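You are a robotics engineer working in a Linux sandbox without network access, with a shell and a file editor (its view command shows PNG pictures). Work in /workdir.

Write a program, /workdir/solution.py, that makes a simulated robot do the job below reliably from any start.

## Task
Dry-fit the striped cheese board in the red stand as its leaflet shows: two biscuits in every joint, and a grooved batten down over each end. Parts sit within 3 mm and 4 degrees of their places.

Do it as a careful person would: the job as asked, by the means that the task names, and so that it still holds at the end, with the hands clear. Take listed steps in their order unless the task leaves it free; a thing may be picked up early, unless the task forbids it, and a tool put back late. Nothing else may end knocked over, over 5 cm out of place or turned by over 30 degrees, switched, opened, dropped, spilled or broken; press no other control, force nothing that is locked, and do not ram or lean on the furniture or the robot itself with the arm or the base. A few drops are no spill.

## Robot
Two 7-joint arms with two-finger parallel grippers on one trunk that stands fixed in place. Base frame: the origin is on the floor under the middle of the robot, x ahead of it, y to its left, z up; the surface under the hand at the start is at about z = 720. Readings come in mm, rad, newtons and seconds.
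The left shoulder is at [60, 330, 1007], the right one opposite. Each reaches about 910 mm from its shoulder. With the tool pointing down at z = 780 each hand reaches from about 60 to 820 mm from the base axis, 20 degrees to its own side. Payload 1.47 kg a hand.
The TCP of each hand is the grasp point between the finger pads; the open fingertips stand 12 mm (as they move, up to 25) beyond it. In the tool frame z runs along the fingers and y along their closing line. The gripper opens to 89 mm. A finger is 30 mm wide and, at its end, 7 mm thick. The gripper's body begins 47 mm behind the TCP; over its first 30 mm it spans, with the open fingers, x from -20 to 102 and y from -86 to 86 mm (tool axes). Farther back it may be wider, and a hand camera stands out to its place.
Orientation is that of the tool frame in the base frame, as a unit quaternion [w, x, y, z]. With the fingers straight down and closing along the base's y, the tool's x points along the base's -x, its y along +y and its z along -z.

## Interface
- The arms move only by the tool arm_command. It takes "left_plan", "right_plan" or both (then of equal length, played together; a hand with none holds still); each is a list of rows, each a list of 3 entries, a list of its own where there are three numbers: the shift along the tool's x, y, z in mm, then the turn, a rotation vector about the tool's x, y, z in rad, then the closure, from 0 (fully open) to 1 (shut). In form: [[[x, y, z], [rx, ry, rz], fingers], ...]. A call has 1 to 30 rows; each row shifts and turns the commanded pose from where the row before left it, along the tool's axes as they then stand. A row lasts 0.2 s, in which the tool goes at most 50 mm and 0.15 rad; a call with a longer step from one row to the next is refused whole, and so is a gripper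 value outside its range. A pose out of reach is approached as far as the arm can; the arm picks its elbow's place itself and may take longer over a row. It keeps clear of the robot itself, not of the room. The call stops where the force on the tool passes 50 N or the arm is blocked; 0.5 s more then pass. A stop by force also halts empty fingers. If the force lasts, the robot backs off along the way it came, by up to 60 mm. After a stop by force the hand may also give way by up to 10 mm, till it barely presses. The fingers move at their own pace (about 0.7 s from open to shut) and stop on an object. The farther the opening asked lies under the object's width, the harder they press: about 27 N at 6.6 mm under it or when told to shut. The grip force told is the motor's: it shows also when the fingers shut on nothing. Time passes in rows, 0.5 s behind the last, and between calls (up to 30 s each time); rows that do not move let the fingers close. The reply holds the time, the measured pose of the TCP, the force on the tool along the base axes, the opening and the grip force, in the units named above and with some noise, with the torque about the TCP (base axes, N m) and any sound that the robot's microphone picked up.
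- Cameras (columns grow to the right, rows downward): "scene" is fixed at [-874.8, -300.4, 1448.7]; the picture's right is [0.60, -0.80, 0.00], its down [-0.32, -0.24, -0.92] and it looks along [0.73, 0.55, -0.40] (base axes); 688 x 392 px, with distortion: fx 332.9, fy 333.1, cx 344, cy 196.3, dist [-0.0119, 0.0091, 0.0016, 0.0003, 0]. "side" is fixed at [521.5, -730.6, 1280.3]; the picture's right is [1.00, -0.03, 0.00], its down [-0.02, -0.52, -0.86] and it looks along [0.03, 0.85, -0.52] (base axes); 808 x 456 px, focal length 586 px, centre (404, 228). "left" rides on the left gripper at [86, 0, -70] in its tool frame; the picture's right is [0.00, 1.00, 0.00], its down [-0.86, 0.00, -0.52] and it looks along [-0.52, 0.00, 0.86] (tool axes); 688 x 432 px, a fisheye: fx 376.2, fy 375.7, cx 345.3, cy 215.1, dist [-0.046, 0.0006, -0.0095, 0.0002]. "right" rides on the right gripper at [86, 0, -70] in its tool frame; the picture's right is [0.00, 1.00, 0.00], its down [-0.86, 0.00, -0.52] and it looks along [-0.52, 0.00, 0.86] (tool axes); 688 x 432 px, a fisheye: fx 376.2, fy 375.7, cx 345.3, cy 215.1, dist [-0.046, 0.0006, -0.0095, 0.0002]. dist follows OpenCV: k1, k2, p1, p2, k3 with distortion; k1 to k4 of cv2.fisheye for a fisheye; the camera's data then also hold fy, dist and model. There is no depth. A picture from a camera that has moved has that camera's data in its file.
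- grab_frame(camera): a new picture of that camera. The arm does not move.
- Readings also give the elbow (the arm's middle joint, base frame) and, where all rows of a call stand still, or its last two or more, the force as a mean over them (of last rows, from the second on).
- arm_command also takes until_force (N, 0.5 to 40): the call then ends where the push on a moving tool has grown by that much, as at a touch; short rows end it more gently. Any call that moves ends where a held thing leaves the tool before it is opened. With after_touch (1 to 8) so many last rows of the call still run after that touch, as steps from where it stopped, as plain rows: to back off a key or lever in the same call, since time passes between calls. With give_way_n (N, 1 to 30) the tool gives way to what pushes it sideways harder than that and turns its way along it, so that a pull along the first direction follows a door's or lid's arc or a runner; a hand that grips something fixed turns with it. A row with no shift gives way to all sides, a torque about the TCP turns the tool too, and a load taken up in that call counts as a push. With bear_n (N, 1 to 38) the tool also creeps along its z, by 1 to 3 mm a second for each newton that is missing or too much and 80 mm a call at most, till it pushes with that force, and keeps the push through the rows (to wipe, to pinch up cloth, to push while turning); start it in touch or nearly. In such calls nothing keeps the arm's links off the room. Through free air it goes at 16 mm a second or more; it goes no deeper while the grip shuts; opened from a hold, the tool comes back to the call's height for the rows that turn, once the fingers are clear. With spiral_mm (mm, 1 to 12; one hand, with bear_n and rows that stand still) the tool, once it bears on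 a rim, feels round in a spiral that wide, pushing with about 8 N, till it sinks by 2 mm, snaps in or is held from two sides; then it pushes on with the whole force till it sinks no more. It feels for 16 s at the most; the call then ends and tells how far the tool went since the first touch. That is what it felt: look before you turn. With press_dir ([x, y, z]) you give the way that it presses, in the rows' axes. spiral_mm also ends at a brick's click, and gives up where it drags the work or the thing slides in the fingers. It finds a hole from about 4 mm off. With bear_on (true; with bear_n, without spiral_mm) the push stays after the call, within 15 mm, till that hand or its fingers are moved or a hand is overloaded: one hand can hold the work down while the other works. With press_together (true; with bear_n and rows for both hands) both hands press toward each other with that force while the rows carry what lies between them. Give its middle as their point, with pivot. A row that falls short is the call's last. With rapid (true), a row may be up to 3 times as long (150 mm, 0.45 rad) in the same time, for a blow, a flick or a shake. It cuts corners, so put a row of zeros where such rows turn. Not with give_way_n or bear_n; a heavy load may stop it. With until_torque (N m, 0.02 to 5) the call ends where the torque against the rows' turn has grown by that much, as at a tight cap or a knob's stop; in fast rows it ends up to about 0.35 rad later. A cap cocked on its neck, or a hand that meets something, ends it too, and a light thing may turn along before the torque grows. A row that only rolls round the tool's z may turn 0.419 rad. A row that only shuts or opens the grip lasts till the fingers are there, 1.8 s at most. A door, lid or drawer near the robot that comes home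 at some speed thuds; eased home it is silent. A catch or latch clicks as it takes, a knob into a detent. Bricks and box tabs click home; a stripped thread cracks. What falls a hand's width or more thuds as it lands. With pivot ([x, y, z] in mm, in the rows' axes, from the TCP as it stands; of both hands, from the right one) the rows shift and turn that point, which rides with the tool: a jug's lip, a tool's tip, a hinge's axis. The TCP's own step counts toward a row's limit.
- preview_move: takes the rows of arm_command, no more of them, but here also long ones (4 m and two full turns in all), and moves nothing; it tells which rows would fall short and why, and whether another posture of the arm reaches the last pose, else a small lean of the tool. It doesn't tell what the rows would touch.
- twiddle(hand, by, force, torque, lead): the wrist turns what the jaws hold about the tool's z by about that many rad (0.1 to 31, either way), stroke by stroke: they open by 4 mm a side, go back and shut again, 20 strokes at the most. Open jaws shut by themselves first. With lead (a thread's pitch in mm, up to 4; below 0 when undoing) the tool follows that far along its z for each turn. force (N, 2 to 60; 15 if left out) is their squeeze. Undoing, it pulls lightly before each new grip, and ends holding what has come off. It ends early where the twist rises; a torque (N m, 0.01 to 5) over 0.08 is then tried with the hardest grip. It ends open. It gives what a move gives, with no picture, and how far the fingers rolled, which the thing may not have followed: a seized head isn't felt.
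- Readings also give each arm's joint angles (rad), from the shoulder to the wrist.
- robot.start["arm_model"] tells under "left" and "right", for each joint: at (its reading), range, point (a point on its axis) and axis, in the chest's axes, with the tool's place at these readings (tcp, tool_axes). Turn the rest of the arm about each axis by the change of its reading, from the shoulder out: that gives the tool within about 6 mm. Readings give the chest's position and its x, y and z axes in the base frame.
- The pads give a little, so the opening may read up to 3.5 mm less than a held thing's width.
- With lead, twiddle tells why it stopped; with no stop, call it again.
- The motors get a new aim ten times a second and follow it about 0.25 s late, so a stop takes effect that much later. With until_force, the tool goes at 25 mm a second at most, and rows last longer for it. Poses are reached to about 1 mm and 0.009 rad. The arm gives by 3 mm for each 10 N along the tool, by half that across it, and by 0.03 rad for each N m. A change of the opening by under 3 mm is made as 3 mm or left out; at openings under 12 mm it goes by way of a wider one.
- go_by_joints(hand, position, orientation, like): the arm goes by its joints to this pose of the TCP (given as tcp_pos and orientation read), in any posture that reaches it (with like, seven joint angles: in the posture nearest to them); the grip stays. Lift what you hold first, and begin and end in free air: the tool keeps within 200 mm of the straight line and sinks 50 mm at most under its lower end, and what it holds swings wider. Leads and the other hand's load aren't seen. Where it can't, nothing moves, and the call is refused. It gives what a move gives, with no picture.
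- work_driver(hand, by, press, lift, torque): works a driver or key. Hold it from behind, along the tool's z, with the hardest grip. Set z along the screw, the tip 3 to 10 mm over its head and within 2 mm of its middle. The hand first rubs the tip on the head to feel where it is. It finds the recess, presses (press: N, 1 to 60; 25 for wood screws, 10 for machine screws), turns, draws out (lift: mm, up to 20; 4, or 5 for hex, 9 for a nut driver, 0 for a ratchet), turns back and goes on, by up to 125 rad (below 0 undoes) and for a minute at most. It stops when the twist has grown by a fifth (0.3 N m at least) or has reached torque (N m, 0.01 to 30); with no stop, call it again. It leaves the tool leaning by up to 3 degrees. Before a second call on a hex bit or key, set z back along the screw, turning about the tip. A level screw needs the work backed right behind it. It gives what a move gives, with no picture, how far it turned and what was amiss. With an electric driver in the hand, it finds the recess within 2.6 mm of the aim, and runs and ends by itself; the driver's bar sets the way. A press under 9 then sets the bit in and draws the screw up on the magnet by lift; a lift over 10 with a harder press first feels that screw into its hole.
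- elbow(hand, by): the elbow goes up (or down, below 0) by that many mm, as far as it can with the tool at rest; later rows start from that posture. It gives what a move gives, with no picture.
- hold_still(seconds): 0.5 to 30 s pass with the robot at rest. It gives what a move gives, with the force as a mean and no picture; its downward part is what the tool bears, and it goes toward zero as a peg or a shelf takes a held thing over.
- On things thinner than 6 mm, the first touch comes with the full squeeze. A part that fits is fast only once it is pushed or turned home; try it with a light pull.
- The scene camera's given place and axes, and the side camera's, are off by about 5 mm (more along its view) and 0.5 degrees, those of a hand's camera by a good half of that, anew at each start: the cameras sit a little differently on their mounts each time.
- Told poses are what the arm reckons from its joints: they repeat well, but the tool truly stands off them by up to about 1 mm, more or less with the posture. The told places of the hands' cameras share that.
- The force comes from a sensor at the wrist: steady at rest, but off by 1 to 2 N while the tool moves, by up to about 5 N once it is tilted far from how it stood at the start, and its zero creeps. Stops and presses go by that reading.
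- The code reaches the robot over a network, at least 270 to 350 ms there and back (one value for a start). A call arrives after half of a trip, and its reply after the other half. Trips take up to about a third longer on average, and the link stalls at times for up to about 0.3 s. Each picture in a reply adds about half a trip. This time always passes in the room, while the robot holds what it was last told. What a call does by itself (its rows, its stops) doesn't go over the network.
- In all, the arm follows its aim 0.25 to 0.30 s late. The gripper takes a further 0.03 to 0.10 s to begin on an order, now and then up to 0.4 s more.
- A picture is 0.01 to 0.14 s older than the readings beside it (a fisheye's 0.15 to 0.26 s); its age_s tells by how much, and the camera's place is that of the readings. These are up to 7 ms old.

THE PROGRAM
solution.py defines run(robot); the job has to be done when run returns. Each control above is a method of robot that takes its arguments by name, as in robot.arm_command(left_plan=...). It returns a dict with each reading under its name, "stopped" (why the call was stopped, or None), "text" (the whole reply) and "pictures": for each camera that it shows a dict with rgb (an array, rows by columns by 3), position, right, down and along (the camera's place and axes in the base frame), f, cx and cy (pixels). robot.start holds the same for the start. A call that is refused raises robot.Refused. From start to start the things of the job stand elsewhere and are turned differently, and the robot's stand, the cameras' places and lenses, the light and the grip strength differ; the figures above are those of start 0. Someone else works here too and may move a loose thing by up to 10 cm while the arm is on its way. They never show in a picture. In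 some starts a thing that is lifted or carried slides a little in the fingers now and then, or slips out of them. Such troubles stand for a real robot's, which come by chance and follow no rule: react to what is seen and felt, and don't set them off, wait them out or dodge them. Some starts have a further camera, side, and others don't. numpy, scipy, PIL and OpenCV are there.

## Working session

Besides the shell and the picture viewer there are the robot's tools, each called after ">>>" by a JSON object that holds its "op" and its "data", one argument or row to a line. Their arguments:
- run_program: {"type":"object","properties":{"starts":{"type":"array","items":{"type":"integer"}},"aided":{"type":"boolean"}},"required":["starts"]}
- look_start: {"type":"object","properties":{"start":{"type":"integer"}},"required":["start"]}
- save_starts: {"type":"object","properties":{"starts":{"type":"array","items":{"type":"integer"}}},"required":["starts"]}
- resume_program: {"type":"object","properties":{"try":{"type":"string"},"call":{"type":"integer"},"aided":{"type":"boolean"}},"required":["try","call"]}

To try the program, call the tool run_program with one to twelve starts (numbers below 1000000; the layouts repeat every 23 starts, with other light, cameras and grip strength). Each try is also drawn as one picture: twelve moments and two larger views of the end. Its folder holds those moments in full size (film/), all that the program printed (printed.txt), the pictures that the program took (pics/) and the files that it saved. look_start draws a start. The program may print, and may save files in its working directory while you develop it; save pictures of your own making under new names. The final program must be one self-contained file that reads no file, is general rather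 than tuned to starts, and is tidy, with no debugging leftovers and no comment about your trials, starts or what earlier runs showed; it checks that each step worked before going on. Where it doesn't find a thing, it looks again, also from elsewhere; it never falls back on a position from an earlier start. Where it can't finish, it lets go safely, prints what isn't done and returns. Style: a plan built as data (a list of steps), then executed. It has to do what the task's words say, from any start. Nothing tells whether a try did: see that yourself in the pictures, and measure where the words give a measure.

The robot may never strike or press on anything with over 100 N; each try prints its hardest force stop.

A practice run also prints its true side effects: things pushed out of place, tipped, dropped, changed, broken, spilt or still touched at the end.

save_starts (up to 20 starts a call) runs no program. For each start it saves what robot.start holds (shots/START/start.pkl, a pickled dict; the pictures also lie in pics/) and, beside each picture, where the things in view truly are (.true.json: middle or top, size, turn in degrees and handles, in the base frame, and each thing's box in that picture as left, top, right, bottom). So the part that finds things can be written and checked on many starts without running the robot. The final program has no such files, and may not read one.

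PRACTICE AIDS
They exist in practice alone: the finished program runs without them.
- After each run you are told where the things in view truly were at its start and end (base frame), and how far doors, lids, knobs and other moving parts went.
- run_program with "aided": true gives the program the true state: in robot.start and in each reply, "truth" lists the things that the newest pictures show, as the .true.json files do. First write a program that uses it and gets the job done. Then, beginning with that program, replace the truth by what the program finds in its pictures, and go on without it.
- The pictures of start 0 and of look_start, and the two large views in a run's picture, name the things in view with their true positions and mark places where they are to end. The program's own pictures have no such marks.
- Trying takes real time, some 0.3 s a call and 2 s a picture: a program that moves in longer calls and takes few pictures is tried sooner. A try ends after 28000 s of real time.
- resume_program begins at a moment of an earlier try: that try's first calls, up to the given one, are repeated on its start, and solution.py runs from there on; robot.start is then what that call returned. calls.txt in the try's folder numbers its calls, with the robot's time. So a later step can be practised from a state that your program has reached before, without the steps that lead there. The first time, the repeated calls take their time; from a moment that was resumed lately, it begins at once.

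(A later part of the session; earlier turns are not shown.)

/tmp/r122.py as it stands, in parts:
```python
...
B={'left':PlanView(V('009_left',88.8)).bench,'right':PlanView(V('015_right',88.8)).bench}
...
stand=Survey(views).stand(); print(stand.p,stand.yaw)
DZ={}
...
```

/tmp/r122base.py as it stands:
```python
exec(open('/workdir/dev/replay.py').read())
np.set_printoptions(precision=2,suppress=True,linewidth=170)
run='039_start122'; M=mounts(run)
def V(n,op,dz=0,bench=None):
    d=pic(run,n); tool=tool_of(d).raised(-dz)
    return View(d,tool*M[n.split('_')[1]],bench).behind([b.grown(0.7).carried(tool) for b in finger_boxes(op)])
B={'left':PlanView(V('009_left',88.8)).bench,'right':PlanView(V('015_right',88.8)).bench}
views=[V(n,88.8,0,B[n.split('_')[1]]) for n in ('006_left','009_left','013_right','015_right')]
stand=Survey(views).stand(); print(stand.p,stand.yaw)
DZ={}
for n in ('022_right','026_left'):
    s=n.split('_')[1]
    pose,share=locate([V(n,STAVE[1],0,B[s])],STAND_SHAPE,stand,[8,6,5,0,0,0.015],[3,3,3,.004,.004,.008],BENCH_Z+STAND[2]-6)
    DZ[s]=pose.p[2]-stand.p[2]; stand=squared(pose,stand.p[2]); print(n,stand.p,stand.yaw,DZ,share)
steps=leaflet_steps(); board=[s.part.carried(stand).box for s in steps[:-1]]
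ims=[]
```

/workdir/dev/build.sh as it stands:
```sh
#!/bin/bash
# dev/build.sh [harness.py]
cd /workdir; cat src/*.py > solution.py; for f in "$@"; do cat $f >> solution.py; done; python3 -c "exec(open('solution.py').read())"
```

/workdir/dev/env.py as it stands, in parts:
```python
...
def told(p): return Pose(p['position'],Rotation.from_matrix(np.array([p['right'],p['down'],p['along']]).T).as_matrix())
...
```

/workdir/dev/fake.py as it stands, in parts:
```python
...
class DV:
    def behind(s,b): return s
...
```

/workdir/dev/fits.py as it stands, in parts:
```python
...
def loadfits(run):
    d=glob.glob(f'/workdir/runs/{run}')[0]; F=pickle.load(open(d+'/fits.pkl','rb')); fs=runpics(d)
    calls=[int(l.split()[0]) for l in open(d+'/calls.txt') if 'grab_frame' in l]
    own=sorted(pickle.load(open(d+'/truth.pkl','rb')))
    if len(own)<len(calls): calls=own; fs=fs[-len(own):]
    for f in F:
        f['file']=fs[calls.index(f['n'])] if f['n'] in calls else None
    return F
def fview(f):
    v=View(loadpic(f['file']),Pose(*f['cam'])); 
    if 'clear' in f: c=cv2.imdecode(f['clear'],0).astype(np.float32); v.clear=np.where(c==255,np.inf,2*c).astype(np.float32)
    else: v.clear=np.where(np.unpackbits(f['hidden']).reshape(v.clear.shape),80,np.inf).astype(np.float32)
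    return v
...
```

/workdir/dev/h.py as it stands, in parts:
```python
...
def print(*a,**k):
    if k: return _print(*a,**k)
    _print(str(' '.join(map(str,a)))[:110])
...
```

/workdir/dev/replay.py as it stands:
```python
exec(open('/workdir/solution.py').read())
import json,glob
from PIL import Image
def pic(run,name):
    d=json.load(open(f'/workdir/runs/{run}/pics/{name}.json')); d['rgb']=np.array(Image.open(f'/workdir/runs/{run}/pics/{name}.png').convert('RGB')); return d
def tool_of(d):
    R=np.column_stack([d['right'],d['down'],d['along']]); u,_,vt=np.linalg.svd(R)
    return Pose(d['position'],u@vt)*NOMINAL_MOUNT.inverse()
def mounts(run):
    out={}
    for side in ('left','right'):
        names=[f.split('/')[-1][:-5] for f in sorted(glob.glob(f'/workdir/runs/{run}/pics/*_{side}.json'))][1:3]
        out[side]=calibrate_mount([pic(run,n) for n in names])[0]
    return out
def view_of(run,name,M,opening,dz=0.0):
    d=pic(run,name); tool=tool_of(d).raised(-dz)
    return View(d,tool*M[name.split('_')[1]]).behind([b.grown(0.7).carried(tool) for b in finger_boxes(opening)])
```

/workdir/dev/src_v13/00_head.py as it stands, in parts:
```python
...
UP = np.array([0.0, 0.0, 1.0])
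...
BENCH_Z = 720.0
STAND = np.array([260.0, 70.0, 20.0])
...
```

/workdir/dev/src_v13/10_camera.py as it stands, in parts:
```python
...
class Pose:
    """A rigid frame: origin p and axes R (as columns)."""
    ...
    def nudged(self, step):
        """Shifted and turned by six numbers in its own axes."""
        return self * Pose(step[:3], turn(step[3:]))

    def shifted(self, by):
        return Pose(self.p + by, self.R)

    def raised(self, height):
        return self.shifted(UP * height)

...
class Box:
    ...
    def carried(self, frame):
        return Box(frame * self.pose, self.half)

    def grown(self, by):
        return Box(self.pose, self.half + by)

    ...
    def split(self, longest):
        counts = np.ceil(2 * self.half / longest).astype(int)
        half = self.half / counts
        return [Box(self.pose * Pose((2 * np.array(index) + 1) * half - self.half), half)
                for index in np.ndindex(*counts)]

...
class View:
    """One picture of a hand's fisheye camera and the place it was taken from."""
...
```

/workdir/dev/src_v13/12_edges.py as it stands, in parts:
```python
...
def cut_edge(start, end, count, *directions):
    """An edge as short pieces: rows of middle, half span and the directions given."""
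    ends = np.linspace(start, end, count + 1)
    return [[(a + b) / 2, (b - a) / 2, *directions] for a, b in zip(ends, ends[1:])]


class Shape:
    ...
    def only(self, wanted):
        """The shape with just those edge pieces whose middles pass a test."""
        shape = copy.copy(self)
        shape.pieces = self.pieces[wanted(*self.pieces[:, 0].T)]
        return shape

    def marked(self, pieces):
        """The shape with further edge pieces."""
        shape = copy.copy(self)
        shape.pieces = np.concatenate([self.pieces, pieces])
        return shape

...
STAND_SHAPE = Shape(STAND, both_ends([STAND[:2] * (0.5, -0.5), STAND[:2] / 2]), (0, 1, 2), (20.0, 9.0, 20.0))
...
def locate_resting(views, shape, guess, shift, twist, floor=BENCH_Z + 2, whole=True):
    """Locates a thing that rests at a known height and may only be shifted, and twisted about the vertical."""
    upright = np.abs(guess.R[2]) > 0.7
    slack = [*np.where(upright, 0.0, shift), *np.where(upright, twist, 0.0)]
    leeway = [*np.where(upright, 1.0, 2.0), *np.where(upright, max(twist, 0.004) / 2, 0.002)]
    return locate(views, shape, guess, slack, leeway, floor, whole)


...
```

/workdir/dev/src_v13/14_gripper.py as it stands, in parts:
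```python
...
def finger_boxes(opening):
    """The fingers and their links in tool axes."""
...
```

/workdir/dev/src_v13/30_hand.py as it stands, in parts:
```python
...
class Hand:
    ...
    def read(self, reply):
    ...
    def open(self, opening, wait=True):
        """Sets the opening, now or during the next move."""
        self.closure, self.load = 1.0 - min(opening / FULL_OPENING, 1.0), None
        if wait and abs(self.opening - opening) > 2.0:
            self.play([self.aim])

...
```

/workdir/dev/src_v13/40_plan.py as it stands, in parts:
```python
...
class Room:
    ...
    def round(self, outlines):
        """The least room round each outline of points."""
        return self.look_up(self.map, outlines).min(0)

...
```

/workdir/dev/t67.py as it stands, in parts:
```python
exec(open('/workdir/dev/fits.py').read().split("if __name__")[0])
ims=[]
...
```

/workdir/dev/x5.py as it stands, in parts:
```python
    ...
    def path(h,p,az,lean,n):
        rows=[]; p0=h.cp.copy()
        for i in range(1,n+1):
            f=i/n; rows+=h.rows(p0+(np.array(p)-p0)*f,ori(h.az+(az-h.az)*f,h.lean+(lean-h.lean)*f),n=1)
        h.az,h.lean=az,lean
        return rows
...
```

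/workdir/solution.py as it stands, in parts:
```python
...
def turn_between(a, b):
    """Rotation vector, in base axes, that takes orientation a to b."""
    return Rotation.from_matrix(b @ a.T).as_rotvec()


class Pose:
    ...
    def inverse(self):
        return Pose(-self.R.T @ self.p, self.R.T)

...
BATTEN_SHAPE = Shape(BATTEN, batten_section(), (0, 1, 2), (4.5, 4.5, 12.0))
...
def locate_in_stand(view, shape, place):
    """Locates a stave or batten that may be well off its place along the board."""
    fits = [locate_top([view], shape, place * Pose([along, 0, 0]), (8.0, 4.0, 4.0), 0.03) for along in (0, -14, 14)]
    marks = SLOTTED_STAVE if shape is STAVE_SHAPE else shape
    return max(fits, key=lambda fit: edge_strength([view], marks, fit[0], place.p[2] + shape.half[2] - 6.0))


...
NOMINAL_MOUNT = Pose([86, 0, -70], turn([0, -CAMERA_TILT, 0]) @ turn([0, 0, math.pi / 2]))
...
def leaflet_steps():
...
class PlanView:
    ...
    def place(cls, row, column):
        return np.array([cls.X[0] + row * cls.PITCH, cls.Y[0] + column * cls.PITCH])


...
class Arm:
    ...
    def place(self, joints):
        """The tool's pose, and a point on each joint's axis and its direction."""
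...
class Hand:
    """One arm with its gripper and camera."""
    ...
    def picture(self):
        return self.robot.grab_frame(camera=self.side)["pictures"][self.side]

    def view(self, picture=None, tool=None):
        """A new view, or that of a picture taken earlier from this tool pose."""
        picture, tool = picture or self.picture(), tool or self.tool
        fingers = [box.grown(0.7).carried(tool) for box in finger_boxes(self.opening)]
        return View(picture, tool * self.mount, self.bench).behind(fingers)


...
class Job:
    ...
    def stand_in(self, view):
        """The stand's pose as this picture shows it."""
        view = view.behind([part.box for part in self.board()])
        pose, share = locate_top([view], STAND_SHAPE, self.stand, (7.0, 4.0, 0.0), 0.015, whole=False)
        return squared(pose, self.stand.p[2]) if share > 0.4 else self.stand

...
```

```bash
cd /workdir; cat > /tmp/st.py <<'E'
import sys; ARGS=sys.argv[1:]; sys.argv=['x']
__name__='m'
exec(open('/workdir/dev/fits.py').read())
def stand_feet(lift):
    pieces, across = [], np.array([0, STAND[1] / 2 - 1.0, 0])
    for end in (-1, 1):
        middle = STAND * [end / 2, 0, -0.5]
        pieces += cut_edge(middle - across, middle + across, 8, [end, 0, lift], -UP)
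    return pieces
TOP=STAND_SHAPE.only(lambda x,y,z: z>STAND[2]/2-1)
VAR={'A':TOP,'B':TOP.marked(stand_feet(0.12))}
out=[]
runs=sorted(os.path.basename(d) for d in glob.glob('/workdir/runs/03[0-6]_*') if os.path.exists(d+'/fits.pkl'))
for run in runs[int(ARGS[0])::2]:
    try: F=loadfits(run)
    except Exception as e: continue
    for f in F:
        if f['shape']=='stand' and f['slack'][0]==7 and f['file']:
            v=fview(f); g=Pose(*f['guess']); r=dict(run=run,n=f['n'],file=f['file'],g=g.p,cam=f['cam'][0],log=(Pose(*f['pose']).p-g.p)@g.R,q=f['q'])
            for k,S in VAR.items():
                p,q=locate_resting([v],S,g,(7.,4.,0.),0.015,BENCH_Z-5,False); r[k]=np.r_[(p.p-g.p)@g.R,q]
            out.append(r)
pickle.dump(out,open(f'/tmp/st{ARGS[0]}.pkl','wb'))
E
time (python3 /tmp/st.py 0 & python3 /tmp/st.py 1; wait); cat > /tmp/st2.py <<'E'
import pickle,numpy as np
np.set_printoptions(precision=1,suppress=True,linewidth=170)
R=pickle.load(open('/tmp/st0.pkl','rb'))+pickle.load(open('/tmp/st1.pkl','rb'))
print(len(R))
K=[k for k in 'ABCD' if k in R[0]]
for k in K:
    a=np.array([r[k] for r in R]); print(k,'sd',a.std(0).round(2).tolist(),'share<.4',(a[:,3]<=.4).sum(),'no along',(abs(a[:,0])<1e-3).sum(),np.histogram(abs(a[:,0]),[0,.5,1,1.5,2,2.5,3,4,9])[0])
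for r in R:
    if max(abs(r[k][0]-r['A'][0]) for k in K)>1.2 or abs(r[K[-1]][0])>2.5: print(r['run'],r['file'].split('/')[-1],r['cam']-r['g'],*[r[k] for k in K])
E
python3 /tmp/st2.py
```

```text
789
A sd [0.93, 0.87, 0.57, 0.1] share<.4 5 no along 6 [410 200  90  48  20  11   9   1]
B sd [0.91, 0.87, 0.57, 0.1] share<.4 5 no along 6 [412 202  90  46  20  11   8   0]
030_start25 314_right.png [ -48.5 -131.8  438.3] [-2.6  2.8 -1.4  1. ] [-2.6  2.8 -1.4  1. ]
030_start29 391_right.png [ -46.3 -105.5  436.8] [3.8 2.1 0.  1. ] [3.8 2.1 0.  1. ]
030_start29 404_right.png [  -0.9 -134.9  335.1] [2.7 0.6 0.7 1. ] [2.7 0.6 0.7 1. ]
030_start29 476_right.png [  -1.9 -135.7  336.8] [ 3.3  1.1 -0.7  1. ] [ 3.3  1.1 -0.7  1. ]
030_start29 478_right.png [ -47.1 -135.8  337. ] [ 3.2  1.7 -0.5  1. ] [ 3.2  1.7 -0.5  1. ]
030_start29 490_right.png [  -0.3 -135.3  335. ] [ 3.1  1.  -0.7  1. ] [ 3.1  1.  -0.7  1. ]
030_start39 377_right.png [   0.2 -170.5  324. ] [-4.1  0.3  1.2  0.9] [-1.4  0.3 -1.4  1. ]
031_start57 434_right.png [ -44.1 -108.8  443.6] [-2.9  1.1 -0.   1. ] [-2.9  1.1 -0.   1. ]
031_start57 504_right.png [ -45.  -108.2  444.1] [-3.7 -0.1 -0.   1. ] [-3.7 -0.1 -0.   1. ]
031_start59 163_right.png [-46.2   8.8 172.2] [-2.6  0.  -0.   1. ] [-2.6  0.  -0.   1. ]
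031_start59 494_right.png [ -52.3 -102.6  438.1] [-3.7  2.3  0.   1. ] [-3.7  2.3  0.   1. ]
031_start59 506_right.png [   0.2 -135.   335.5] [-2.7 -0.5 -0.4  1. ] [-2.7 -0.5 -0.4  1. ]
031_start61 301_right.png [ -46.1 -122.9  439.3] [ 2.6 -1.  -0.   1. ] [ 2.6 -1.  -0.   1. ]
032_start63 314_right.png [ -41.8 -107.9  448.5] [-3.   0.8 -0.   1. ] [-3.   0.8 -0.   1. ]
032_start63 327_right.png [  -1.3 -134.9  329.9] [-2.6  0.7  0.2  1. ] [-2.6  0.7  0.2  1. ]
032_start71 343_right.png [   0.5 -170.2  324.8] [-3.2  0.5  0.4  0.9] [-0.7  0.5 -0.3  0.9]
032_start66 371_left.png [-46.4 100.7 441.1] [ 2.6  3.  -0.   0.9] [ 2.6  3.  -0.   0.9]
036_start81 304_right.png [ -45.  -108.4  445.7] [-3.6  0.4 -0.   1. ] [-3.6  0.4 -0.   1. ]
036_start81 318_right.png [  -0.9 -135.8  335.4] [-2.8  0.7 -1.   1. ] [-2.8  0.7 -1.   1. ]
036_start81 357_right.png [  -1.6 -134.9  335.1] [-2.6  0.4 -0.9  1. ] [-2.6  0.4 -0.9  1. ]
036_start81 359_right.png [ -46.6 -135.4  335.1] [-3.1  1.   0.5  1. ] [-3.1  1.   0.5  1. ]
real	1m23.345s
user	2m44.501s
sys	0m0.787s
```

```bash
cd /workdir; cp /tmp/r122base.py /tmp/r122.py; cat >> /tmp/r122.py <<'E'
def stand_feet(lift):
    pieces, across = [], np.array([0, STAND[1] / 2 - 1.0, 0])
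    for end in (-1, 1):
        middle = STAND * [end / 2, 0, -0.5]
        pieces += cut_edge(middle - across, middle + across, 8, [end, 0, lift], -UP)
    return pieces
TOP=STAND_SHAPE.only(lambda x,y,z: z>STAND[2]/2-1)
VAR={'A':TOP,'B':TOP.marked(stand_feet(0.12))}
rng=np.random.default_rng(0)
for n in "297_right 311_right 313_right 326_right 328_right".split():
    out={k:[] for k in VAR}
    for k in range(16):
        d=pic(run,n); tool=tool_of(d).raised(-DZ['right']).nudged(np.r_[rng.normal(0,.3,3),rng.normal(0,.001,3)])
        v=View(d,tool*M['right'],B['right']).behind([b.grown(0.7).carried(tool) for b in finger_boxes(30+rng.normal(0,1))])
        bb=[Box(b.pose.shifted([rng.normal(0,1),rng.normal(0,2),0]),b.half) for b in board]
        for kk,S in VAR.items():
            sp,sh=locate_resting([v.behind(bb)],S,stand,(7.0,4.0,0.0),0.015,BENCH_Z-5,whole=False)
            out[kk].append(f'{sp.p[1]-100:.1f}')
    print(n,v.camera.p-stand.p)
    for kk in out: print('  ',kk,' '.join(out[kk]))
E
python3 /tmp/r122.py
```

```text
[724.03 101.92 730.  ] 1.573923294740826
022_right [725.25 100.54 730.  ] 1.5702771421152053 {'right': np.float64(0.11797879144012313)} 1.0
026_left [724.78 101.41 730.  ] 1.5734807860127349 {'right': np.float64(0.11797879144012313), 'left': np.float64(-1.132059266486408)} 1.0
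297_right [ -45.47 -130.63  440.1 ]
   A 0.6 1.3 1.5 0.6 0.9 0.7 0.4 0.8 -0.4 0.8 0.7 0.5 1.3 1.0 1.0 1.1
   B 0.6 1.3 1.5 0.6 0.9 0.7 0.4 0.8 -0.4 0.8 0.7 0.5 1.3 1.0 1.0 1.1
311_right [   2.07 -168.72  325.16]
   A 0.6 0.5 0.9 1.3 0.5 0.4 0.4 0.7 0.4 0.6 0.7 0.6 0.4 1.0 0.8 1.3
   B 0.5 0.4 0.8 1.2 0.4 0.3 0.2 0.7 0.3 0.4 0.6 0.4 0.2 1.0 0.7 1.2
313_right [ -42.51 -169.31  325.83]
   A 0.9 0.4 0.8 1.3 0.0 1.1 1.3 1.4 0.9 1.0 0.7 0.8 1.1 0.6 1.6 0.6
   B 0.8 0.3 0.7 1.2 -0.1 1.0 1.2 1.4 0.9 0.9 0.7 0.7 1.0 0.5 1.5 0.5
326_right [   1.75 -169.22  325.68]
   A 0.2 0.4 0.4 0.3 0.4 0.3 -0.1 0.3 0.1 -0.1 0.7 -0.2 0.4 0.2 0.5 0.4
   B 0.2 0.5 0.5 0.3 0.4 0.3 -0.1 0.4 0.1 -0.0 0.7 -0.2 0.4 0.3 0.6 0.4
328_right [ -44.26 -168.91  325.89]
   A 1.1 0.5 0.8 1.2 1.0 0.8 0.5 -0.2 0.2 -0.1 0.6 0.5 0.3 0.5 -0.4 1.0
   B 1.2 0.6 0.9 1.2 1.0 0.9 0.6 -0.2 0.2 -0.1 0.7 0.5 0.4 0.6 -0.3 1.0
```

```bash
cd /workdir; cat > /tmp/stale.py <<'E'
import sys; sys.argv=['x']; __name__='m'
exec(open('/workdir/dev/fits.py').read())
runs=sorted(os.path.basename(d) for d in glob.glob('/workdir/runs/03[0-6]_*') if os.path.exists(d+'/fits.pkl'))
allr=[]
for run in runs:
    try: F=loadfits(run)
    except Exception: continue
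    by={}
    for f in F:
        if f['file']: by[f['file']]=f
    for side in ('left','right'):
        fs=[(k,f) for k,f in by.items() if side in k]
        if len(fs)<4: continue
        rel=[]
        for k,f in fs:
            d=json.load(open(k[:-4]+'.json')); t=told(d); c=Pose(*f['cam'])
            rel.append(Rotation.from_matrix(t.R.T@c.R).as_rotvec()*1000)
        rel=np.array(rel); rel-=np.median(rel,0)
        for (k,f),r in zip(fs,rel): allr.append((np.linalg.norm(r),run,k.split('/')[-1],f['shape'],r))
a=np.array([x[0] for x in allr]); print(len(a),np.percentile(a,[50,90,99,99.9]))
for x in sorted(allr,key=lambda x:-x[0])[:15]: print(x)
E
python3 /tmp/stale.py; sed -n '/^class View/,/^class Plan/p' src/10_camera.py | head -90
```

```text
4204 [1.41 2.39 3.89 5.35]
(np.float64(8.314508390225443), '031_start52', '018_right.png', 'stand', array([ 1.36, -1.06,  8.13]))
(np.float64(8.223231293927709), '036_start111', '513_left.png', 'stand', array([-8.16, -0.57,  0.81]))
(np.float64(7.530003462186592), '032_start66', '170_right.png', 'biscuit', array([ 0.06, -1.51, -7.38]))
(np.float64(5.458338444439414), '035_start88', '156_left.png', 'stave', array([ 4.48, -1.52, -2.73]))
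(np.float64(5.36157424274367), '035_start78', '071_right.png', 'biscuit', array([ 0.07, -5.22,  1.2 ]))
(np.float64(5.299050611965328), '035_start80', '329_right.png', 'batten', array([-2.73, -4.33, -1.36]))
(np.float64(5.2717593423067655), '030_start44', '069_right.png', 'biscuit', array([-3.08, -4.23, -0.66]))
(np.float64(5.171648777690363), '031_start58', '338_right.png', 'batten', array([-2.67,  4.4 , -0.54]))
(np.float64(5.11413877465494), '035_start75', '048_right.png', 'biscuit', array([ 3.26,  3.93, -0.24]))
(np.float64(5.113489275218894), '030_start44', '066_right.png', 'biscuit', array([-3.92, -3.04,  1.24]))
(np.float64(5.068271533034952), '035_start75', '071_right.png', 'biscuit', array([3.7 , 3.4 , 0.65]))
(np.float64(4.886044339690382), '035_start75', '069_right.png', 'biscuit', array([3.62, 3.24, 0.51]))
(np.float64(4.868741867804166), '035_start80', '327_right.png', 'batten', array([-2.51, -3.75, -1.82]))
(np.float64(4.7863289486361085), '030_start29', '381_right.png', 'batten', array([-4.44, -1.11,  1.39]))
(np.float64(4.702374848905784), '035_start80', '292_right.png', 'batten', array([-2.93, -3.68, -0.07]))
class View:
    """One picture of a hand's fisheye camera and the place it was taken from."""

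    def __init__(self, picture, camera, bench=None):
        self.rgb = np.asarray(picture["rgb"], np.float32)
        self.focal = np.array([picture["f"], picture["fy"]])
        self.centre = np.array([picture["cx"], picture["cy"]])
        self.dist = picture["dist"]
        self.camera = camera
        self.bench = bench  # the bench's colour in this camera
        self.clear = np.full(self.rgb.shape[:2], np.inf, np.float32)  # how far each line of sight is free

    def project(self, points, camera=None):
        local = (camera or self.camera).to_local(points)
        radius = np.hypot(local[..., 0], local[..., 1]) + 1e-9
        angle = np.minimum(np.arctan2(radius, local[..., 2]), 1.4)
        scale = angle * np.polyval([*self.dist[::-1], 1.0], angle * angle) / radius
        return self.centre + self.focal * local[..., :2] * scale[..., None]

    def sample(self, points):
        """Colours at base-frame points, and whether each is in the picture and not covered."""
        pixels = self.project(points).astype(np.float32)
        flat = pixels.reshape(-1, pixels.shape[-2], 2)
        colours = cv2.remap(self.rgb, flat, None, cv2.INTER_LINEAR, borderMode=cv2.BORDER_REPLICATE)
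        clear = cv2.remap(self.clear, flat, None, cv2.INTER_NEAREST, borderValue=0.0).reshape(pixels.shape[:-1])
        inside = np.linalg.norm(pixels - self.centre, axis=-1) < 0.95 * self.focal[0]
        return colours.reshape(*clear.shape, 3), inside & (np.linalg.norm(points - self.camera.p, axis=-1) < clear)

    def uncovered(self):
        view = copy.copy(self)
        view.clear = np.full_like(self.clear, np.inf)
        return view

    def behind(self, boxes):
        """The same picture without what these boxes cover."""
        view = copy.copy(self)
        for piece in itertools.chain(*[box.split(30.0) for box in boxes]):
            outline = cv2.convexHull(np.round(self.project(piece.corners())).astype(np.int32))
            cover = cv2.fillConvexPoly(np.full_like(self.clear, np.inf), outline, float(piece.distance(self.camera.p)))
            view.clear = np.minimum(view.clear, cover)
        return view
```

```bash
cd /workdir; cat runs/039_start122/pics/326_right.json; echo; cp solution.py /tmp/clean_v13.py; cat /tmp/r122base.py > /tmp/x.py; cat >> /tmp/x.py <<'E'
pickle.dump(None,open('/dev/null','wb')) if False else None
np.set_printoptions(precision=6)
s=f"""

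_MOUNT=Pose({M['right'].p.tolist()},np.array({M['right'].R.tolist()}))
_STANDP=Pose({stand.p.tolist()},np.array({stand.R.tolist()}))
_BENCH=np.array({np.asarray(B['right']).tolist()})
def run(robot):
    np.set_printoptions(precision=2,suppress=True)
    job=Job.__new__(Job)
    h=Hand.__new__(Hand); h.robot=robot; h.side='right'; h.height_error={DZ['right']}; h.read(robot.start); h.mount=_MOUNT; h.bench=_BENCH
    steps=leaflet_steps(); job.stand=_STANDP; job.fitted={{}}; job.put_in={{s:None for s in steps[:-1]}}
    for k in range(3):
        p=h.picture(); R=np.column_stack([p['right'],p['down'],p['along']]); u,_,vt=np.linalg.svd(R)
        t=Pose(p['position'],u@vt)*NOMINAL_MOUNT.inverse()
        print('tool',h.tool.p,'pic',t.p,'mrad',1000*turn_between(h.tool.R,t.R),h.opening)
        for tool in (h.tool,t):
            v=h.view(p,tool); ax=job.stand_in(v); place=ax*steps[-2].part.pose; q,s=locate_in_stand(v,BATTEN_SHAPE,place)
            print('  ',ax.p,q.p,(q.p-place.p)@job.stand.R,s)
"""
open('/tmp/probe.py','w').write(s)
E
sed -i 's/^pickle.dump.*//' /tmp/x.py; python3 /tmp/x.py >/dev/null; cat /tmp/clean_v13.py /tmp/probe.py > solution.py; python3 -c "exec(open('solution.py').read())"
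```

```text
{"position": [726.7, -67.4, 1055.3], "right": [1.0, 0.0071, -0.0032], "down": [0.0053, -0.9206, -0.3903], "along": [-0.0058, 0.3904, -0.9206], "f": 376.2, "cx": 345.3, "cy": 215.1, "fy": 375.7, "dist": [-0.046, 0.0006, -0.0095, 0.0002], "model": "fisheye", "age_s": 0.207}
```

>>> {"op": "resume_program", "data": {
  "try": "039_start122",
  "call": 281
}}

```text
start 122: the program ran to its end; ended at 518 s after 3 calls; force stops 0; side effects: none; picture: runs/040_start122/film.png
truly, at the start (base frame, mm): tongued walnut stave middle [822.0, 215.0, 737.0], turned 90.0 degrees; tongued maple stave middle [611.0, 363.0, 737.0], turned -5.0 degrees; tongued cherry stave middle [583.0, 74.0, 737.0], turned 75.0 degrees; tongued maple stave middle [645.0, 291.0, 737.0], turned -163.0 degrees; tongued walnut stave middle [724.0, 446.0, 737.0], turned 0.0 degrees; oval beech biscuit middle [549.0, -96.0, 737.0], turned -90.0 degrees; oval beech biscuit middle [593.0, -96.0, 737.0], turned -90.0 degrees; oval beech biscuit middle [637.0, -96.0, 737.0], turned -90.0 degrees; oval beech biscuit middle [681.0, -96.0, 737.0], turned -90.0 degrees; oval beech biscuit middle [549.0, -184.0, 737.0], turned -90.0 degrees; oval beech biscuit middle [593.0, -184.0, 737.0], turned -90.0 degrees; oval beech biscuit middle [637.0, -184.0, 737.0], turned -90.0 degrees; oval beech biscuit middle [681.0, -184.0, 737.0], turned -90.0 degrees; grooved oak batten middle [730.0, -210.0, 811.0], turned -90.0 degrees; grooved oak batten middle [800.0, -210.0, 811.0], turned -90.0 degrees; brown mailer front wall middle [550.0, -670.0, 721.0], turned to 0.0 degrees (shut 90.0, open 0.0)
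truly, at the end (base frame, mm): tongued walnut stave middle [725.0, 102.0, 745.0], turned 90.0 degrees; tongued maple stave middle [725.0, 102.0, 847.0], turned -90.0 degrees; tongued cherry stave middle [725.0, 102.0, 813.0], turned 90.0 degrees; tongued maple stave middle [725.0, 102.0, 779.0], turned 90.0 degrees; tongued walnut stave middle [726.0, 102.0, 881.0], turned -90.0 degrees; oval beech biscuit middle [726.0, 54.0, 863.0], turned -90.0 degrees; oval beech biscuit middle [725.0, 53.0, 830.0], turned -90.0 degrees; oval beech biscuit middle [725.0, 54.0, 795.0], turned -90.0 degrees; oval beech biscuit middle [725.0, 54.0, 761.0], turned -90.0 degrees; oval beech biscuit middle [726.0, 150.0, 863.0], turned -90.0 degrees; oval beech biscuit middle [725.0, 150.0, 829.0], turned -90.0 degrees; oval beech biscuit middle [725.0, 151.0, 795.0], turned -90.0 degrees; oval beech biscuit middle [725.0, 150.0, 761.0], turned -90.0 degrees; grooved oak batten middle [725.0, -4.0, 813.0], turned -90.0 degrees; grooved oak batten middle [800.0, -210.0, 811.0], turned -90.0 degrees; cheese board leaflet middle [969.0, 149.0, 853.0], turned -91.0 degrees
truly, parts that move: brown mailer front wall turns from 90 (shut) to 0 (open) degrees: 0 at the start, 0 to 0 on the way, 0 at the end; brown mailer left inner wall turns from 90 (shut) to 0 (open) degrees: 0 at the start, 0 to 0 on the way, 0 at the end
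tool [726.1  -61.   945.38] pic [726.18 -60.87 944.89] mrad [-0.58 -0.98  0.41] 30.3
   [724.96 100.51 730.  ] [725.41  -3.04 812.8 ] [ 0.15 -0.43 -0.2 ] 1.0
   [725.18 100.48 730.  ] [725.52  -3.01 812.44] [ 0.21 -0.27 -0.56] 1.0
tool [726.1  -61.   945.38] pic [726.19 -60.77 944.99] mrad [-0.54 -1.12  0.53] 30.3
   [724.97 100.47 730.  ] [725.43  -3.13 812.75] [ 0.1  -0.45 -0.25] 1.0
   [725.22 100.56 730.  ] [725.55  -2.98 812.46] [ 0.16 -0.27 -0.54] 1.0
tool [726.1  -61.   945.38] pic [726.18 -60.77 944.89] mrad [-0.54 -1.    0.5 ] 30.3
   [724.99 100.49 730.  ] [725.44  -3.13 812.81] [ 0.08 -0.45 -0.19] 1.0
   [725.19 100.58 730.  ] [725.54  -2.99 812.45] [ 0.13 -0.28 -0.55] 1.0
```

```bash
cd /workdir; dev/build.sh dev/h.py; tail -32 dev/h.py | cut -c1-200
```

```text
    T=sorted([t for t in T if isinstance(t,dict) and _SH[id(kind.shape)] in t.get('name','') and 'centre' in t],key=lambda t:np.linalg.norm(t['centre']-p))
    return ' TRUE%s err%s yaw%s tilt%s'%(np.array(T[0]['centre']).astype(int),p-T[0]['centre'],T[0].get('yaw'),T[0].get('tilt')) if T else ''
def _pp(part): return '%s %s up%s yaw%d'%(part.kind.name[:8],part.pose.p,part.pose.R[2].round(2).tolist(),np.degrees(part.pose.yaw))+_true(part.kind,part.pose.p)
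_ST=[]
def _keep(tag,views,shape,pose,wooden,**k):
    _ST.append(dict(tag=tag,call=_N['call'],views=[dict(n=v.n,cam=(v.camera.p,v.camera.R),bench=v.bench,clear=cv2.imencode('.png',np.minimum(v.clear/2,255).astype(np.uint8))[1]) for v in views],shape=
_wrap(StrayWood,'sharpened',lambda r,s,shape,guess:(_keep('sharp',s.raw,shape,r,s.wooden,guess=(guess.p,guess.R)),_log('   sharpened',_d(r,guess),'like %.2f'%s.likeness(shape,r))))
_wrap(globals(),'locate_offered',lambda r,views,shape,exp:(_keep('offer',views,shape,r,[],guess=(exp.p,exp.R)),_log('   offered',_d(r,exp),'%.2f'%mean_edge_strength(views,shape,r))))
_wrap(Job,'drag',lambda r,j,hold,shift:_log('  DRAGGED',shift,_pp(hold.part)))
_swinit=StrayWood.__init__
def _sw(s,views,wooden,*a): _swinit(s,views,wooden,*a); s.raw=views; s.wooden=wooden
StrayWood.__init__=_sw
_wrap(StrayWood,'find',lambda r,s,shape,area:(_keep('find',s.raw,shape,r[0],s.wooden,area=np.packbits(area),q=r[1]),_log('   find',_SH[id(shape)],r[0] and r[0].p,'like %.2f'%r[1])))
_wrap(Job,'study',lambda r,j,part:_log('  STUDIED',_pp(part)))
_wrap(Job,'see_offered',lambda r,j,g,grip:_log('  OFFERED',r,_pp(g.held())))
_wrap(Job,'take_over',lambda r,j,g,grip:_log('  TAKEN OVER')); _wrap(Job,'retrieve')
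_wrap(Job,'set_down',lambda r,*a,**k:_log('  SETDOWN',_pp(r)))
def _sv(r,j):
    _N['quiet']=0; _log('SURVEY stand',j.stand.p,'%.1f'%np.degrees(j.stand.yaw),[(p.kind.name[:3]+'F'*int(p.fallen),p.pose.p.round().tolist(),round(np.degrees(p.pose.yaw))) for p in j.loose])
_wrap(Job,'survey',_sv,lambda j:_N.update(quiet=1))
_run=run
_print=print
def print(*a,**k):
    if k: return _print(*a,**k)
    _print(str(' '.join(map(str,a)))[:110])
def run(robot):
    global _LOG
    _LOG=open('log.txt','w')
    try: _run(_Robot(robot))
    except Exception: _log(_tb.format_exc()); print(_tb.format_exc()[-600:])
    print('calls',_N['call'],'t',_N['t'])
    _pk.dump(_ST,open('strays.pkl','wb')); _pk.dump(_FITS,open('fits.pkl','wb')); _pk.dump(_TR,open('truth.pkl','wb'))
```

>>> {"op": "run_program", "data": {
  "starts": [122]
}}

```text
start 122: the program ran to its end; ended at 835 s after 403 calls; force stops 0; side effects: none; picture: runs/041_start122/film.png
truly, at the start (base frame, mm): tongued walnut stave middle [822.0, 215.0, 737.0], turned 90.0 degrees; tongued maple stave middle [611.0, 363.0, 737.0], turned -5.0 degrees; tongued cherry stave middle [583.0, 74.0, 737.0], turned 75.0 degrees; tongued maple stave middle [645.0, 291.0, 737.0], turned -163.0 degrees; tongued walnut stave middle [724.0, 446.0, 737.0], turned 0.0 degrees; oval beech biscuit middle [549.0, -96.0, 737.0], turned -90.0 degrees; oval beech biscuit middle [593.0, -96.0, 737.0], turned -90.0 degrees; oval beech biscuit middle [637.0, -96.0, 737.0], turned -90.0 degrees; oval beech biscuit middle [681.0, -96.0, 737.0], turned -90.0 degrees; oval beech biscuit middle [549.0, -184.0, 737.0], turned -90.0 degrees; oval beech biscuit middle [593.0, -184.0, 737.0], turned -90.0 degrees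; oval beech biscuit middle [637.0, -184.0, 737.0], turned -90.0 degrees; oval beech biscuit middle [681.0, -184.0, 737.0], turned -90.0 degrees; grooved oak batten middle [730.0, -210.0, 811.0], turned -90.0 degrees; grooved oak batten middle [800.0, -210.0, 811.0], turned -90.0 degrees; brown mailer front wall middle [550.0, -670.0, 721.0], turned to 0.0 degrees (shut 90.0, open 0.0)
truly, at the end (base frame, mm): tongued walnut stave middle [725.0, 100.0, 745.0], turned 90.0 degrees; tongued maple stave middle [725.0, 100.0, 847.0], turned -90.0 degrees; tongued cherry stave middle [725.0, 100.0, 813.0], turned 90.0 degrees; tongued maple stave middle [725.0, 100.0, 779.0], turned 90.0 degrees; tongued walnut stave middle [725.0, 100.0, 881.0], turned -90.0 degrees; oval beech biscuit middle [725.0, 148.0, 795.0], turned -90.0 degrees; oval beech biscuit middle [725.0, 147.0, 761.0], turned -90.0 degrees; grooved oak batten middle [725.0, -3.0, 813.0], turned -90.0 degrees; grooved oak batten middle [725.0, 204.0, 813.0], turned 90.0 degrees; brown mailer left inner wall middle [625.0, -504.0, 721.0], turned to 0.0 degrees (shut 90.0, open 0.0); brown mailer left wall top middle [625.0, -530.0, 721.0], turned to -0.0 degrees (shut 90.0, open 0.0); brown mailer left front ear middle [551.0, -563.0, 721.0], turned to -0.0 degrees (shut 90.0, open 0.0); brown mailer left outer wall middle [625.0, -557.0, 721.0], turned to -0.0 degrees (shut 90.0, open 0.0); brown mailer left back ear middle [699.0, -563.0, 721.0], turned to 0.0 degrees (shut 90.0, open 0.0); brown mailer front wall middle [550.0, -670.0, 721.0], turned to 0.0 degrees (shut 90.0, open 0.0); brown mailer middle [625.0, -670.0, 721.0], turned -90.0 degrees
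truly, parts that move: brown mailer front wall turns from 90 (shut) to 0 (open) degrees: 0 at the start, 0 to 0 on the way, 0 at the end; brown mailer left inner wall turns from 90 (shut) to 0 (open) degrees: 0 at the start, 0 to 0 on the way, 0 at the end; brown mailer left front ear turns from 90 (shut) to 0 (open) degrees: -0 at the start, -0 to -0 on the way, -0 at the end; brown mailer left wall top turns from 90 (shut) to 0 (open) degrees: -0 at the start, -0 to -0 on the way, -0 at the end; brown mailer left outer wall turns from 90 (shut) to 0 (open) degrees: -0 at the start, -0 to -0 on the way, -0 at the end; brown mailer left back ear turns from 90 (shut) to 0 (open) degrees: 0 at the start, 0 to 0 on the way, 0 at the end; brown mailer left lid wing turns from 90 (shut) to 0 (open) degrees: 0 at the start, 0 to 0 on the way, 0 at the end
fit right biscuit of joint 4: the biscuit has left the left hand
fit right biscuit of joint 4: the biscuit has left the right hand
The board is dry-fitted.
calls 403 t 834.9
```

```bash
cd /workdir; grep -n "STEP right batten" -A60 runs/041_start122/log.txt | cut -c1-150 | grep -v travel | head -60; echo; echo set_right counts:; for d in runs/03[0-6]_*; do [ -f $d/log.txt ] && awk -v d=$d '/STEP/{s=$0; n=0} /   check \[/{c=$0; n++} /shut w/{ if(n>=2){print d, s, c; n=0} }' $d/log.txt; done | cut -c1-150 | sed 's/runs.//'
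```

```text
409: 336  685.4 STEP right batten
410- 340  696.3     posture right [-0.1 -0.3 -0.1  2.1 -0.   0.9 -0.2] like [-0.1 -0.3 -0.1  2.1  0.   0.9 -0.2]
412- 342  700.2       fit batten pic 342 d[-2.  -3.8  0.7] r[  1.  -7. -83.] q0.38 
413- 342  700.2       fit batten pic 342 d[ 0.3 -1.8 -0.3] r[  -3.   -3. -200.] q0.49 
414- 342  700.2       fit batten pic 342 d[-0.1 -4.9  1.3] r[ -1.   1. 155.] q0.19 
415- 342  700.2       fit batten pic 342 d[ 0.1  0.  -1.4] r[-2.  0.  5.] q1.00 
416- 342  700.2       fit batten pic 342 d[-1.   6.4  1.9] r[  0.   0. -58.] q0.25 
417- 342  700.2       fit batten pic 342 d[0.5 3.7 0.3] r[ -1.   3. 317.] q0.44 
418- 342  700.2       fit batten pic 342 d[2.3 3.  0.2] r[  -1.    5. -201.] q0.38 
419- 342  700.2       fit batten pic 342 d[ 1.7  5.2 -0.4] r[   0.   -0. -295.] q0.31 
420- 342  700.2       fit batten pic 342 d[ 0.4 -5.8 -0.4] r[  -0.   -0. -190.] q0.28 
421- 342  700.2       fit batten pic 342 d[ 0.3 -0.  -3.9] r[ 2. -0.  8.] q0.66 
422- 342  700.2       fit batten pic 342 d[ 0.9 -4.8 -0.3] r[   0.   -1. -143.] q0.31 
423- 342  700.2       fit batten pic 342 d[-3.4  3.6 -0.3] r[ -0.  -6. 438.] q0.19 
424- 342  700.2       fit batten pic 342 d[ 0.  -0.  -1.4] r[-2.  0. -0.] q1.00 
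425- 342  700.2       fit batten pic 342 d[ 0.3 -0.  -3.9] r[ 2. -0.  4.] q0.66 
427- 344  703.6       fit batten pic 344 d[-0.2  0.1 -1. ] r[  0.  -0. -19.] q0.62 
428- 344  703.6   take batten [ 730.  -209.9  811. ] yaw 90.3 right tilt 0
429- 345  707.9     feel False [ 0.4  1.5 -0.4] f [1.2 0.5 1.7] w 30.0
430- 346  709.1     shut w 18.1 f [1.1 0.4 1.9] err [ 0.3  1.4 -0.5]
432- 349  713.5       fit batten pic 349 d[-0.6  0.1 -0.8] r[ 0.  1. -3.] q1.00 
433- 349  713.5       fit batten pic 349 d[-0.6  0.1  7.2] r[ 0.  1. -3.] q1.00 
434- 349  713.5       fit batten pic 349 d[-0.6  0.1 15.2] r[ 0.  1. -3.] q1.00 
435- 349  713.5       fit batten pic 349 d[2.4 0.7 4.9] r[-1.  0. 10.] q0.31 
436- 349  713.5       fit batten pic 349 d[ 5.4  0.2 -5.8] r[-0.  0. -9.] q0.44 
437- 349  713.5       fit batten pic 349 d[ 5.8  0.7 -1.4] r[-1.  0.  1.] q0.56 
438- 349  713.5       fit batten pic 349 d[ 7.8 -0.1 -5.9] r[ 0. -0. -2.] q0.69 
439- 349  713.5       fit batten pic 349 d[ 0.1  0.  -0.3] r[0. 0. 5.] q1.00 
440- 349  713.5       fit stave pic 349 d[-0.9  0.5 -0.2] r[-0.  0. 10.] q0.92 
441- 349  713.5       fit stave pic 349 d[-0.9  0.5 -0.2] r[-0.  0. 10.] q0.92 
442- 349  713.5       fit stand pic 349 d[-0.4  1.  -0.2] r[-0.  0.  2.] q1.00 
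443- 349  713.5    aim [-0.4 -0.8  0. ] 7 over 0.5
444- 352  719.9     settle [ 0.8  0.6 -0.1] miss 1.6 f [1.  0.3 0.8]
445- 354  727.9     feel False [0.3 1.5 0.4] f [1.1 0.1 1.4] w 18.1
446- 354  727.9    lower -> 16.6
447- 356  731.1     settle [-0.4 -0.  -0.3] miss 0.6 f [0.7 0.3 1. ]
448- 357  734.2     feel False [ 0.4 -0.   4.6] f [-0.8 -0.9  7.7] w 18.1
449- 357  734.2    lower -> -1.3
451- 361  739.0       fit stand pic 361 d[-0.3  0.2 -0.7] r[0. 1. 3.] q1.00 
452- 361  739.0       fit batten pic 361 d[-0.4  0.2  0.6] r[ 0. -0. -3.] q1.00 
453- 361  739.0       fit batten pic 361 d[-1.8  0.3 -0.4] r[-0. -0. -9.] q0.38 
454- 361  739.0       fit batten pic 361 d[ 1.8  0.1 -0.6] r[ 0.  0. -9.] q0.50 
455- 361  739.0    check [-0.4  0.2  0. ]
456- 361  739.0 STEP left batten
457- 361  739.0 ASIDE batten [ 800. -210.  811.]
459- 363  744.2       fit batten pic 363 d[ 4.6 -3.4  1.3] r[  0.   0. -12.] q0.44 
460- 363  744.2       fit batten pic 363 d[ 0.5 -4.9 -0.9] r[-0.  0. 43.] q0.44 
461- 363  744.2       fit batten pic 363 d[ 0.1  0.3 -1.3] r[ -0.  -0. 523.] q0.88 
462- 363  744.2       fit batten pic 363 d[ 0.3  0.2 -1.3] r[-0.  0. -1.] q0.88 
463- 363  744.2       fit batten pic 363 d[ 0.6  2.4 -0.8] r[  -0.    0. -284.] q0.38 
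464- 363  744.2       fit batten pic 363 d[-2.7 -0.   1.9] r[ 0. -0. -7.] q0.44 
465- 363  744.2       fit batten pic 363 d[-3.7  4.  -2.2] r[-0.  0.  0.] q0.56 
466- 363  744.2       fit batten pic 363 d[ 2.5  5.2 -0.6] r[ 0. -0.  1.] q0.25 
467- 363  744.2       fit batten pic 363 d[5.5 6.9 0.8] r[  -0.    0. -275.] q0.50 
468- 363  744.2       fit batten pic 363 d[ 0.4 -0.2 -1.7] r[0. 0. 7.] q0.25 
469- 363  744.2       fit batten pic 363 d[-2.9 -0.1  1.5] r[  0.   0. 339.] q0.44 
--
528: 395  811.8 STEP right batten
530- 398  820.4       fit stand pic 398 d[ 0.1  0.4 -0.8] r[0. 1. 3.] q1.00 
531- 398  820.4       fit batten pic 398 d[ 0.4 -0.  -1.6] r[0. 0. 0.] q1.00 

set_right counts:
030_start25   16   46.7 STEP stave 1, the slotted walnut stave   39   85.1    check [-3.9 -0.7 -0. ]
030_start29  397  822.2 STEP left batten  424  885.5    check [-3.1 -1.2 -0. ]
030_start35  274  518.8 STEP left batten  323  623.8    check [-2.4 -2.4 -0. ]
030_start39  253  457.7 STEP right batten  278  508.2    check [ 2.3 -1.3 -0. ]
030_start47  176  324.0 STEP stave 4, the maple stave  195  353.2    check [ 2.1 -2.7  0. ]
031_start53   16   48.4 STEP stave 1, the slotted walnut stave   35   78.9    check [-1.9 -0.6  0. ]
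031_start54   16   47.0 STEP stave 1, the slotted walnut stave   34   78.3    check [-7.7 -0.5  0. ]
031_start61  250  461.5 STEP right batten  275  513.3    check [ 2.5 -1.1  0. ]
031_start62   90  184.5 STEP left biscuit of joint 2  109  215.3    check [ 2.9  0.3 -0. ]
031_start62  282  529.8 STEP stave 5, the plain walnut stave  300  567.5    check [-2.2 -1.6  0. ]
032_start54   49  109.3 STEP right biscuit of joint 1   66  141.5    check [ 2.4  0.6 -0. ]
032_start54   93  187.4 STEP left biscuit of joint 2  113  220.7    check [-3.  -0.3  0. ]
032_start54  331  624.7 STEP right batten  336  635.5    check [-3.7 -1.2  0. ]
032_start57  440  897.9 STEP stave 5, the plain walnut stave  458  928.2    check [-1.8 -0.9  0. ]
032_start63   31   74.4 STEP left biscuit of joint 1   57  125.1    check [ 2.7  0.8 -0. ]
032_start64   32   74.0 STEP left biscuit of joint 1   52  109.9    check [4.6 0.6 0. ]
032_start64   32   74.0 STEP left biscuit of joint 1   66  129.3    check [2.5 0.5 0. ]
032_start65  798 1738.5 STEP right batten  806 1755.8    check [-3.2 -1.6 -0. ]
032_start66  768 1540.0 STEP right batten  794 1594.6    check [ 2.  -0.3 -0. ]
032_start66  806 1614.0 STEP left batten  811 1624.7    check [ 2.8 -2.  -0. ]
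032_start68   52  119.2 STEP left biscuit of joint 1   70  153.9    check [3.4 0.3 0. ]
035_start73  100  193.5 STEP right biscuit of joint 2  120  228.2    check [-3.4 -0.1 -0. ]
035_start78   86  175.5 STEP left biscuit of joint 2  106  210.4    check [-3.5 -0.5  0. ]
035_start88   19   54.5 STEP stave 1, the slotted walnut stave   41   95.3    check [ 3.6 -0.  -0. ]
035_start88  274  540.4 STEP stave 5, the plain walnut stave  295  578.9    check [ 2.6 -1.9 -0. ]
035_start89  107  241.0 STEP right biscuit of joint 1  125  267.9    check [-4.6  0.4 -0. ]
035_start89  316  593.2 STEP right batten  341  644.4    check [ 2.5 -0.6  0. ]
035_start95   88  177.8 STEP left biscuit of joint 2  107  208.7    check [ 4.4 -0.1  0. ]
035_start95  117  223.1 STEP right biscuit of joint 2  136  251.2    check [-3.8 -0.1 -0. ]
035_start95  344  630.0 STEP right batten  349  640.5    check [-3.3 -0.9 -0. ]
036_start111   16   47.3 STEP stave 1, the slotted walnut stave   38   88.4    check [8.2 0.  0. ]
036_start111   16   47.3 STEP stave 1, the slotted walnut stave   51  109.6    check [ 2.7 -0.2  0. ]
036_start83  468  934.6 STEP right batten  473  945.3    check [-7.8 -1.2  0. ]
036_start84  246  466.8 STEP left biscuit of joint 4  265  497.9    check [ 3.7  0.  -0. ]
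036_start84  246  466.8 STEP left biscuit of joint 4  277  515.4    check [ 2.3 -0.1 -0. ]
036_start85  342  676.4 STEP right batten  366  720.8    check [ 2.8 -1.3 -0. ]
036_start90  259  513.4 STEP right batten  284  566.5    check [ 1.8 -1.1 -0. ]
036_start91   16   47.5 STEP stave 1, the slotted walnut stave   39   91.2    check [ 3.3 -0.9  0. ]
036_start94  248  456.8 STEP right batten  273  508.5    check [ 2.  -1.5 -0. ]
```

```bash
cd /workdir; cat dev/res.py dev/rcfg.py; cat dev/cfg.py; wc -l dev/inj.py; grep -n "settle(" src/*.py; grep -n "^BISCUIT\|^SLOT\|^HOVER\|^LIFT\|HOVER" src/00_head.py src/40_plan.py | head
```

```text
# ======== dev harness: begin with some steps done (for resume)
_init0=Job.__init__
def _init1(j,robot):
    _init0(j,robot); y0=_STAND[1]
    j.stand=Pose.level([*_STAND,730],np.pi/2)
    j.holder=Box(Pose.level([_STAND[0]+40,y0-310,HOLDER_Z-HOLDER[2]/2],0),HOLDER/2)
    j.slots=[BISCUIT_SHAPE.box(Pose.level([_STAND[0]-176+44*i,y0+dy,BISCUIT_RACKED_Z],np.pi/2)).grown(1.0) for i in range(4) for dy in(-196,-284)]
    for step in j.steps[:_DONE]:
        j.fitted[step]=step.part; place=step.part.carried(j.stand)
        j.put_in[step]=min(fitting_holds(fitting_grips(j.hands,place.kind),place),key=lambda h:h.cost+h.grip.cost)
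    _N['call']=0
Job.__init__=_init1
_fit2=Job.fit
Job.fit=lambda j,step:None if step in j.steps[:_DONE] else _fit2(j,step)
_tb0=Job.take_bearings
Job.take_bearings=lambda j,h:None if _DONE else _tb0(j,h)
_STAND=(725,-100); _DONE=13

_PROB=lambda i,kind:1.0
_ROWS=(4,24); _LAST=99; _SEED=0; _ONLY=(13,14)
39 dev/inj.py
src/30_hand.py:241:    def settle(self, goal, away, tolerance=0.7):
src/50_job.py:499:        hand.settle(eased(hand, Part(goal.kind, goal.pose.raised(start))), UP)
src/00_head.py:27:SLOT = np.array([64.0, 4.0])
src/00_head.py:28:SLOT_OFFSET = 48.0
src/00_head.py:29:BISCUIT = np.array([56.0, 4.0, 23.0])
src/00_head.py:30:BISCUIT_RACKED_Z = BENCH_Z + 17.3
src/40_plan.py:6:LIFT = 35.0
src/40_plan.py:7:HOVER = 8.0  # between the fingertips and a part that they are about to take
src/40_plan.py:42:        heights = 0.0, max(self.lift, self.grip.depth + HOVER)
```

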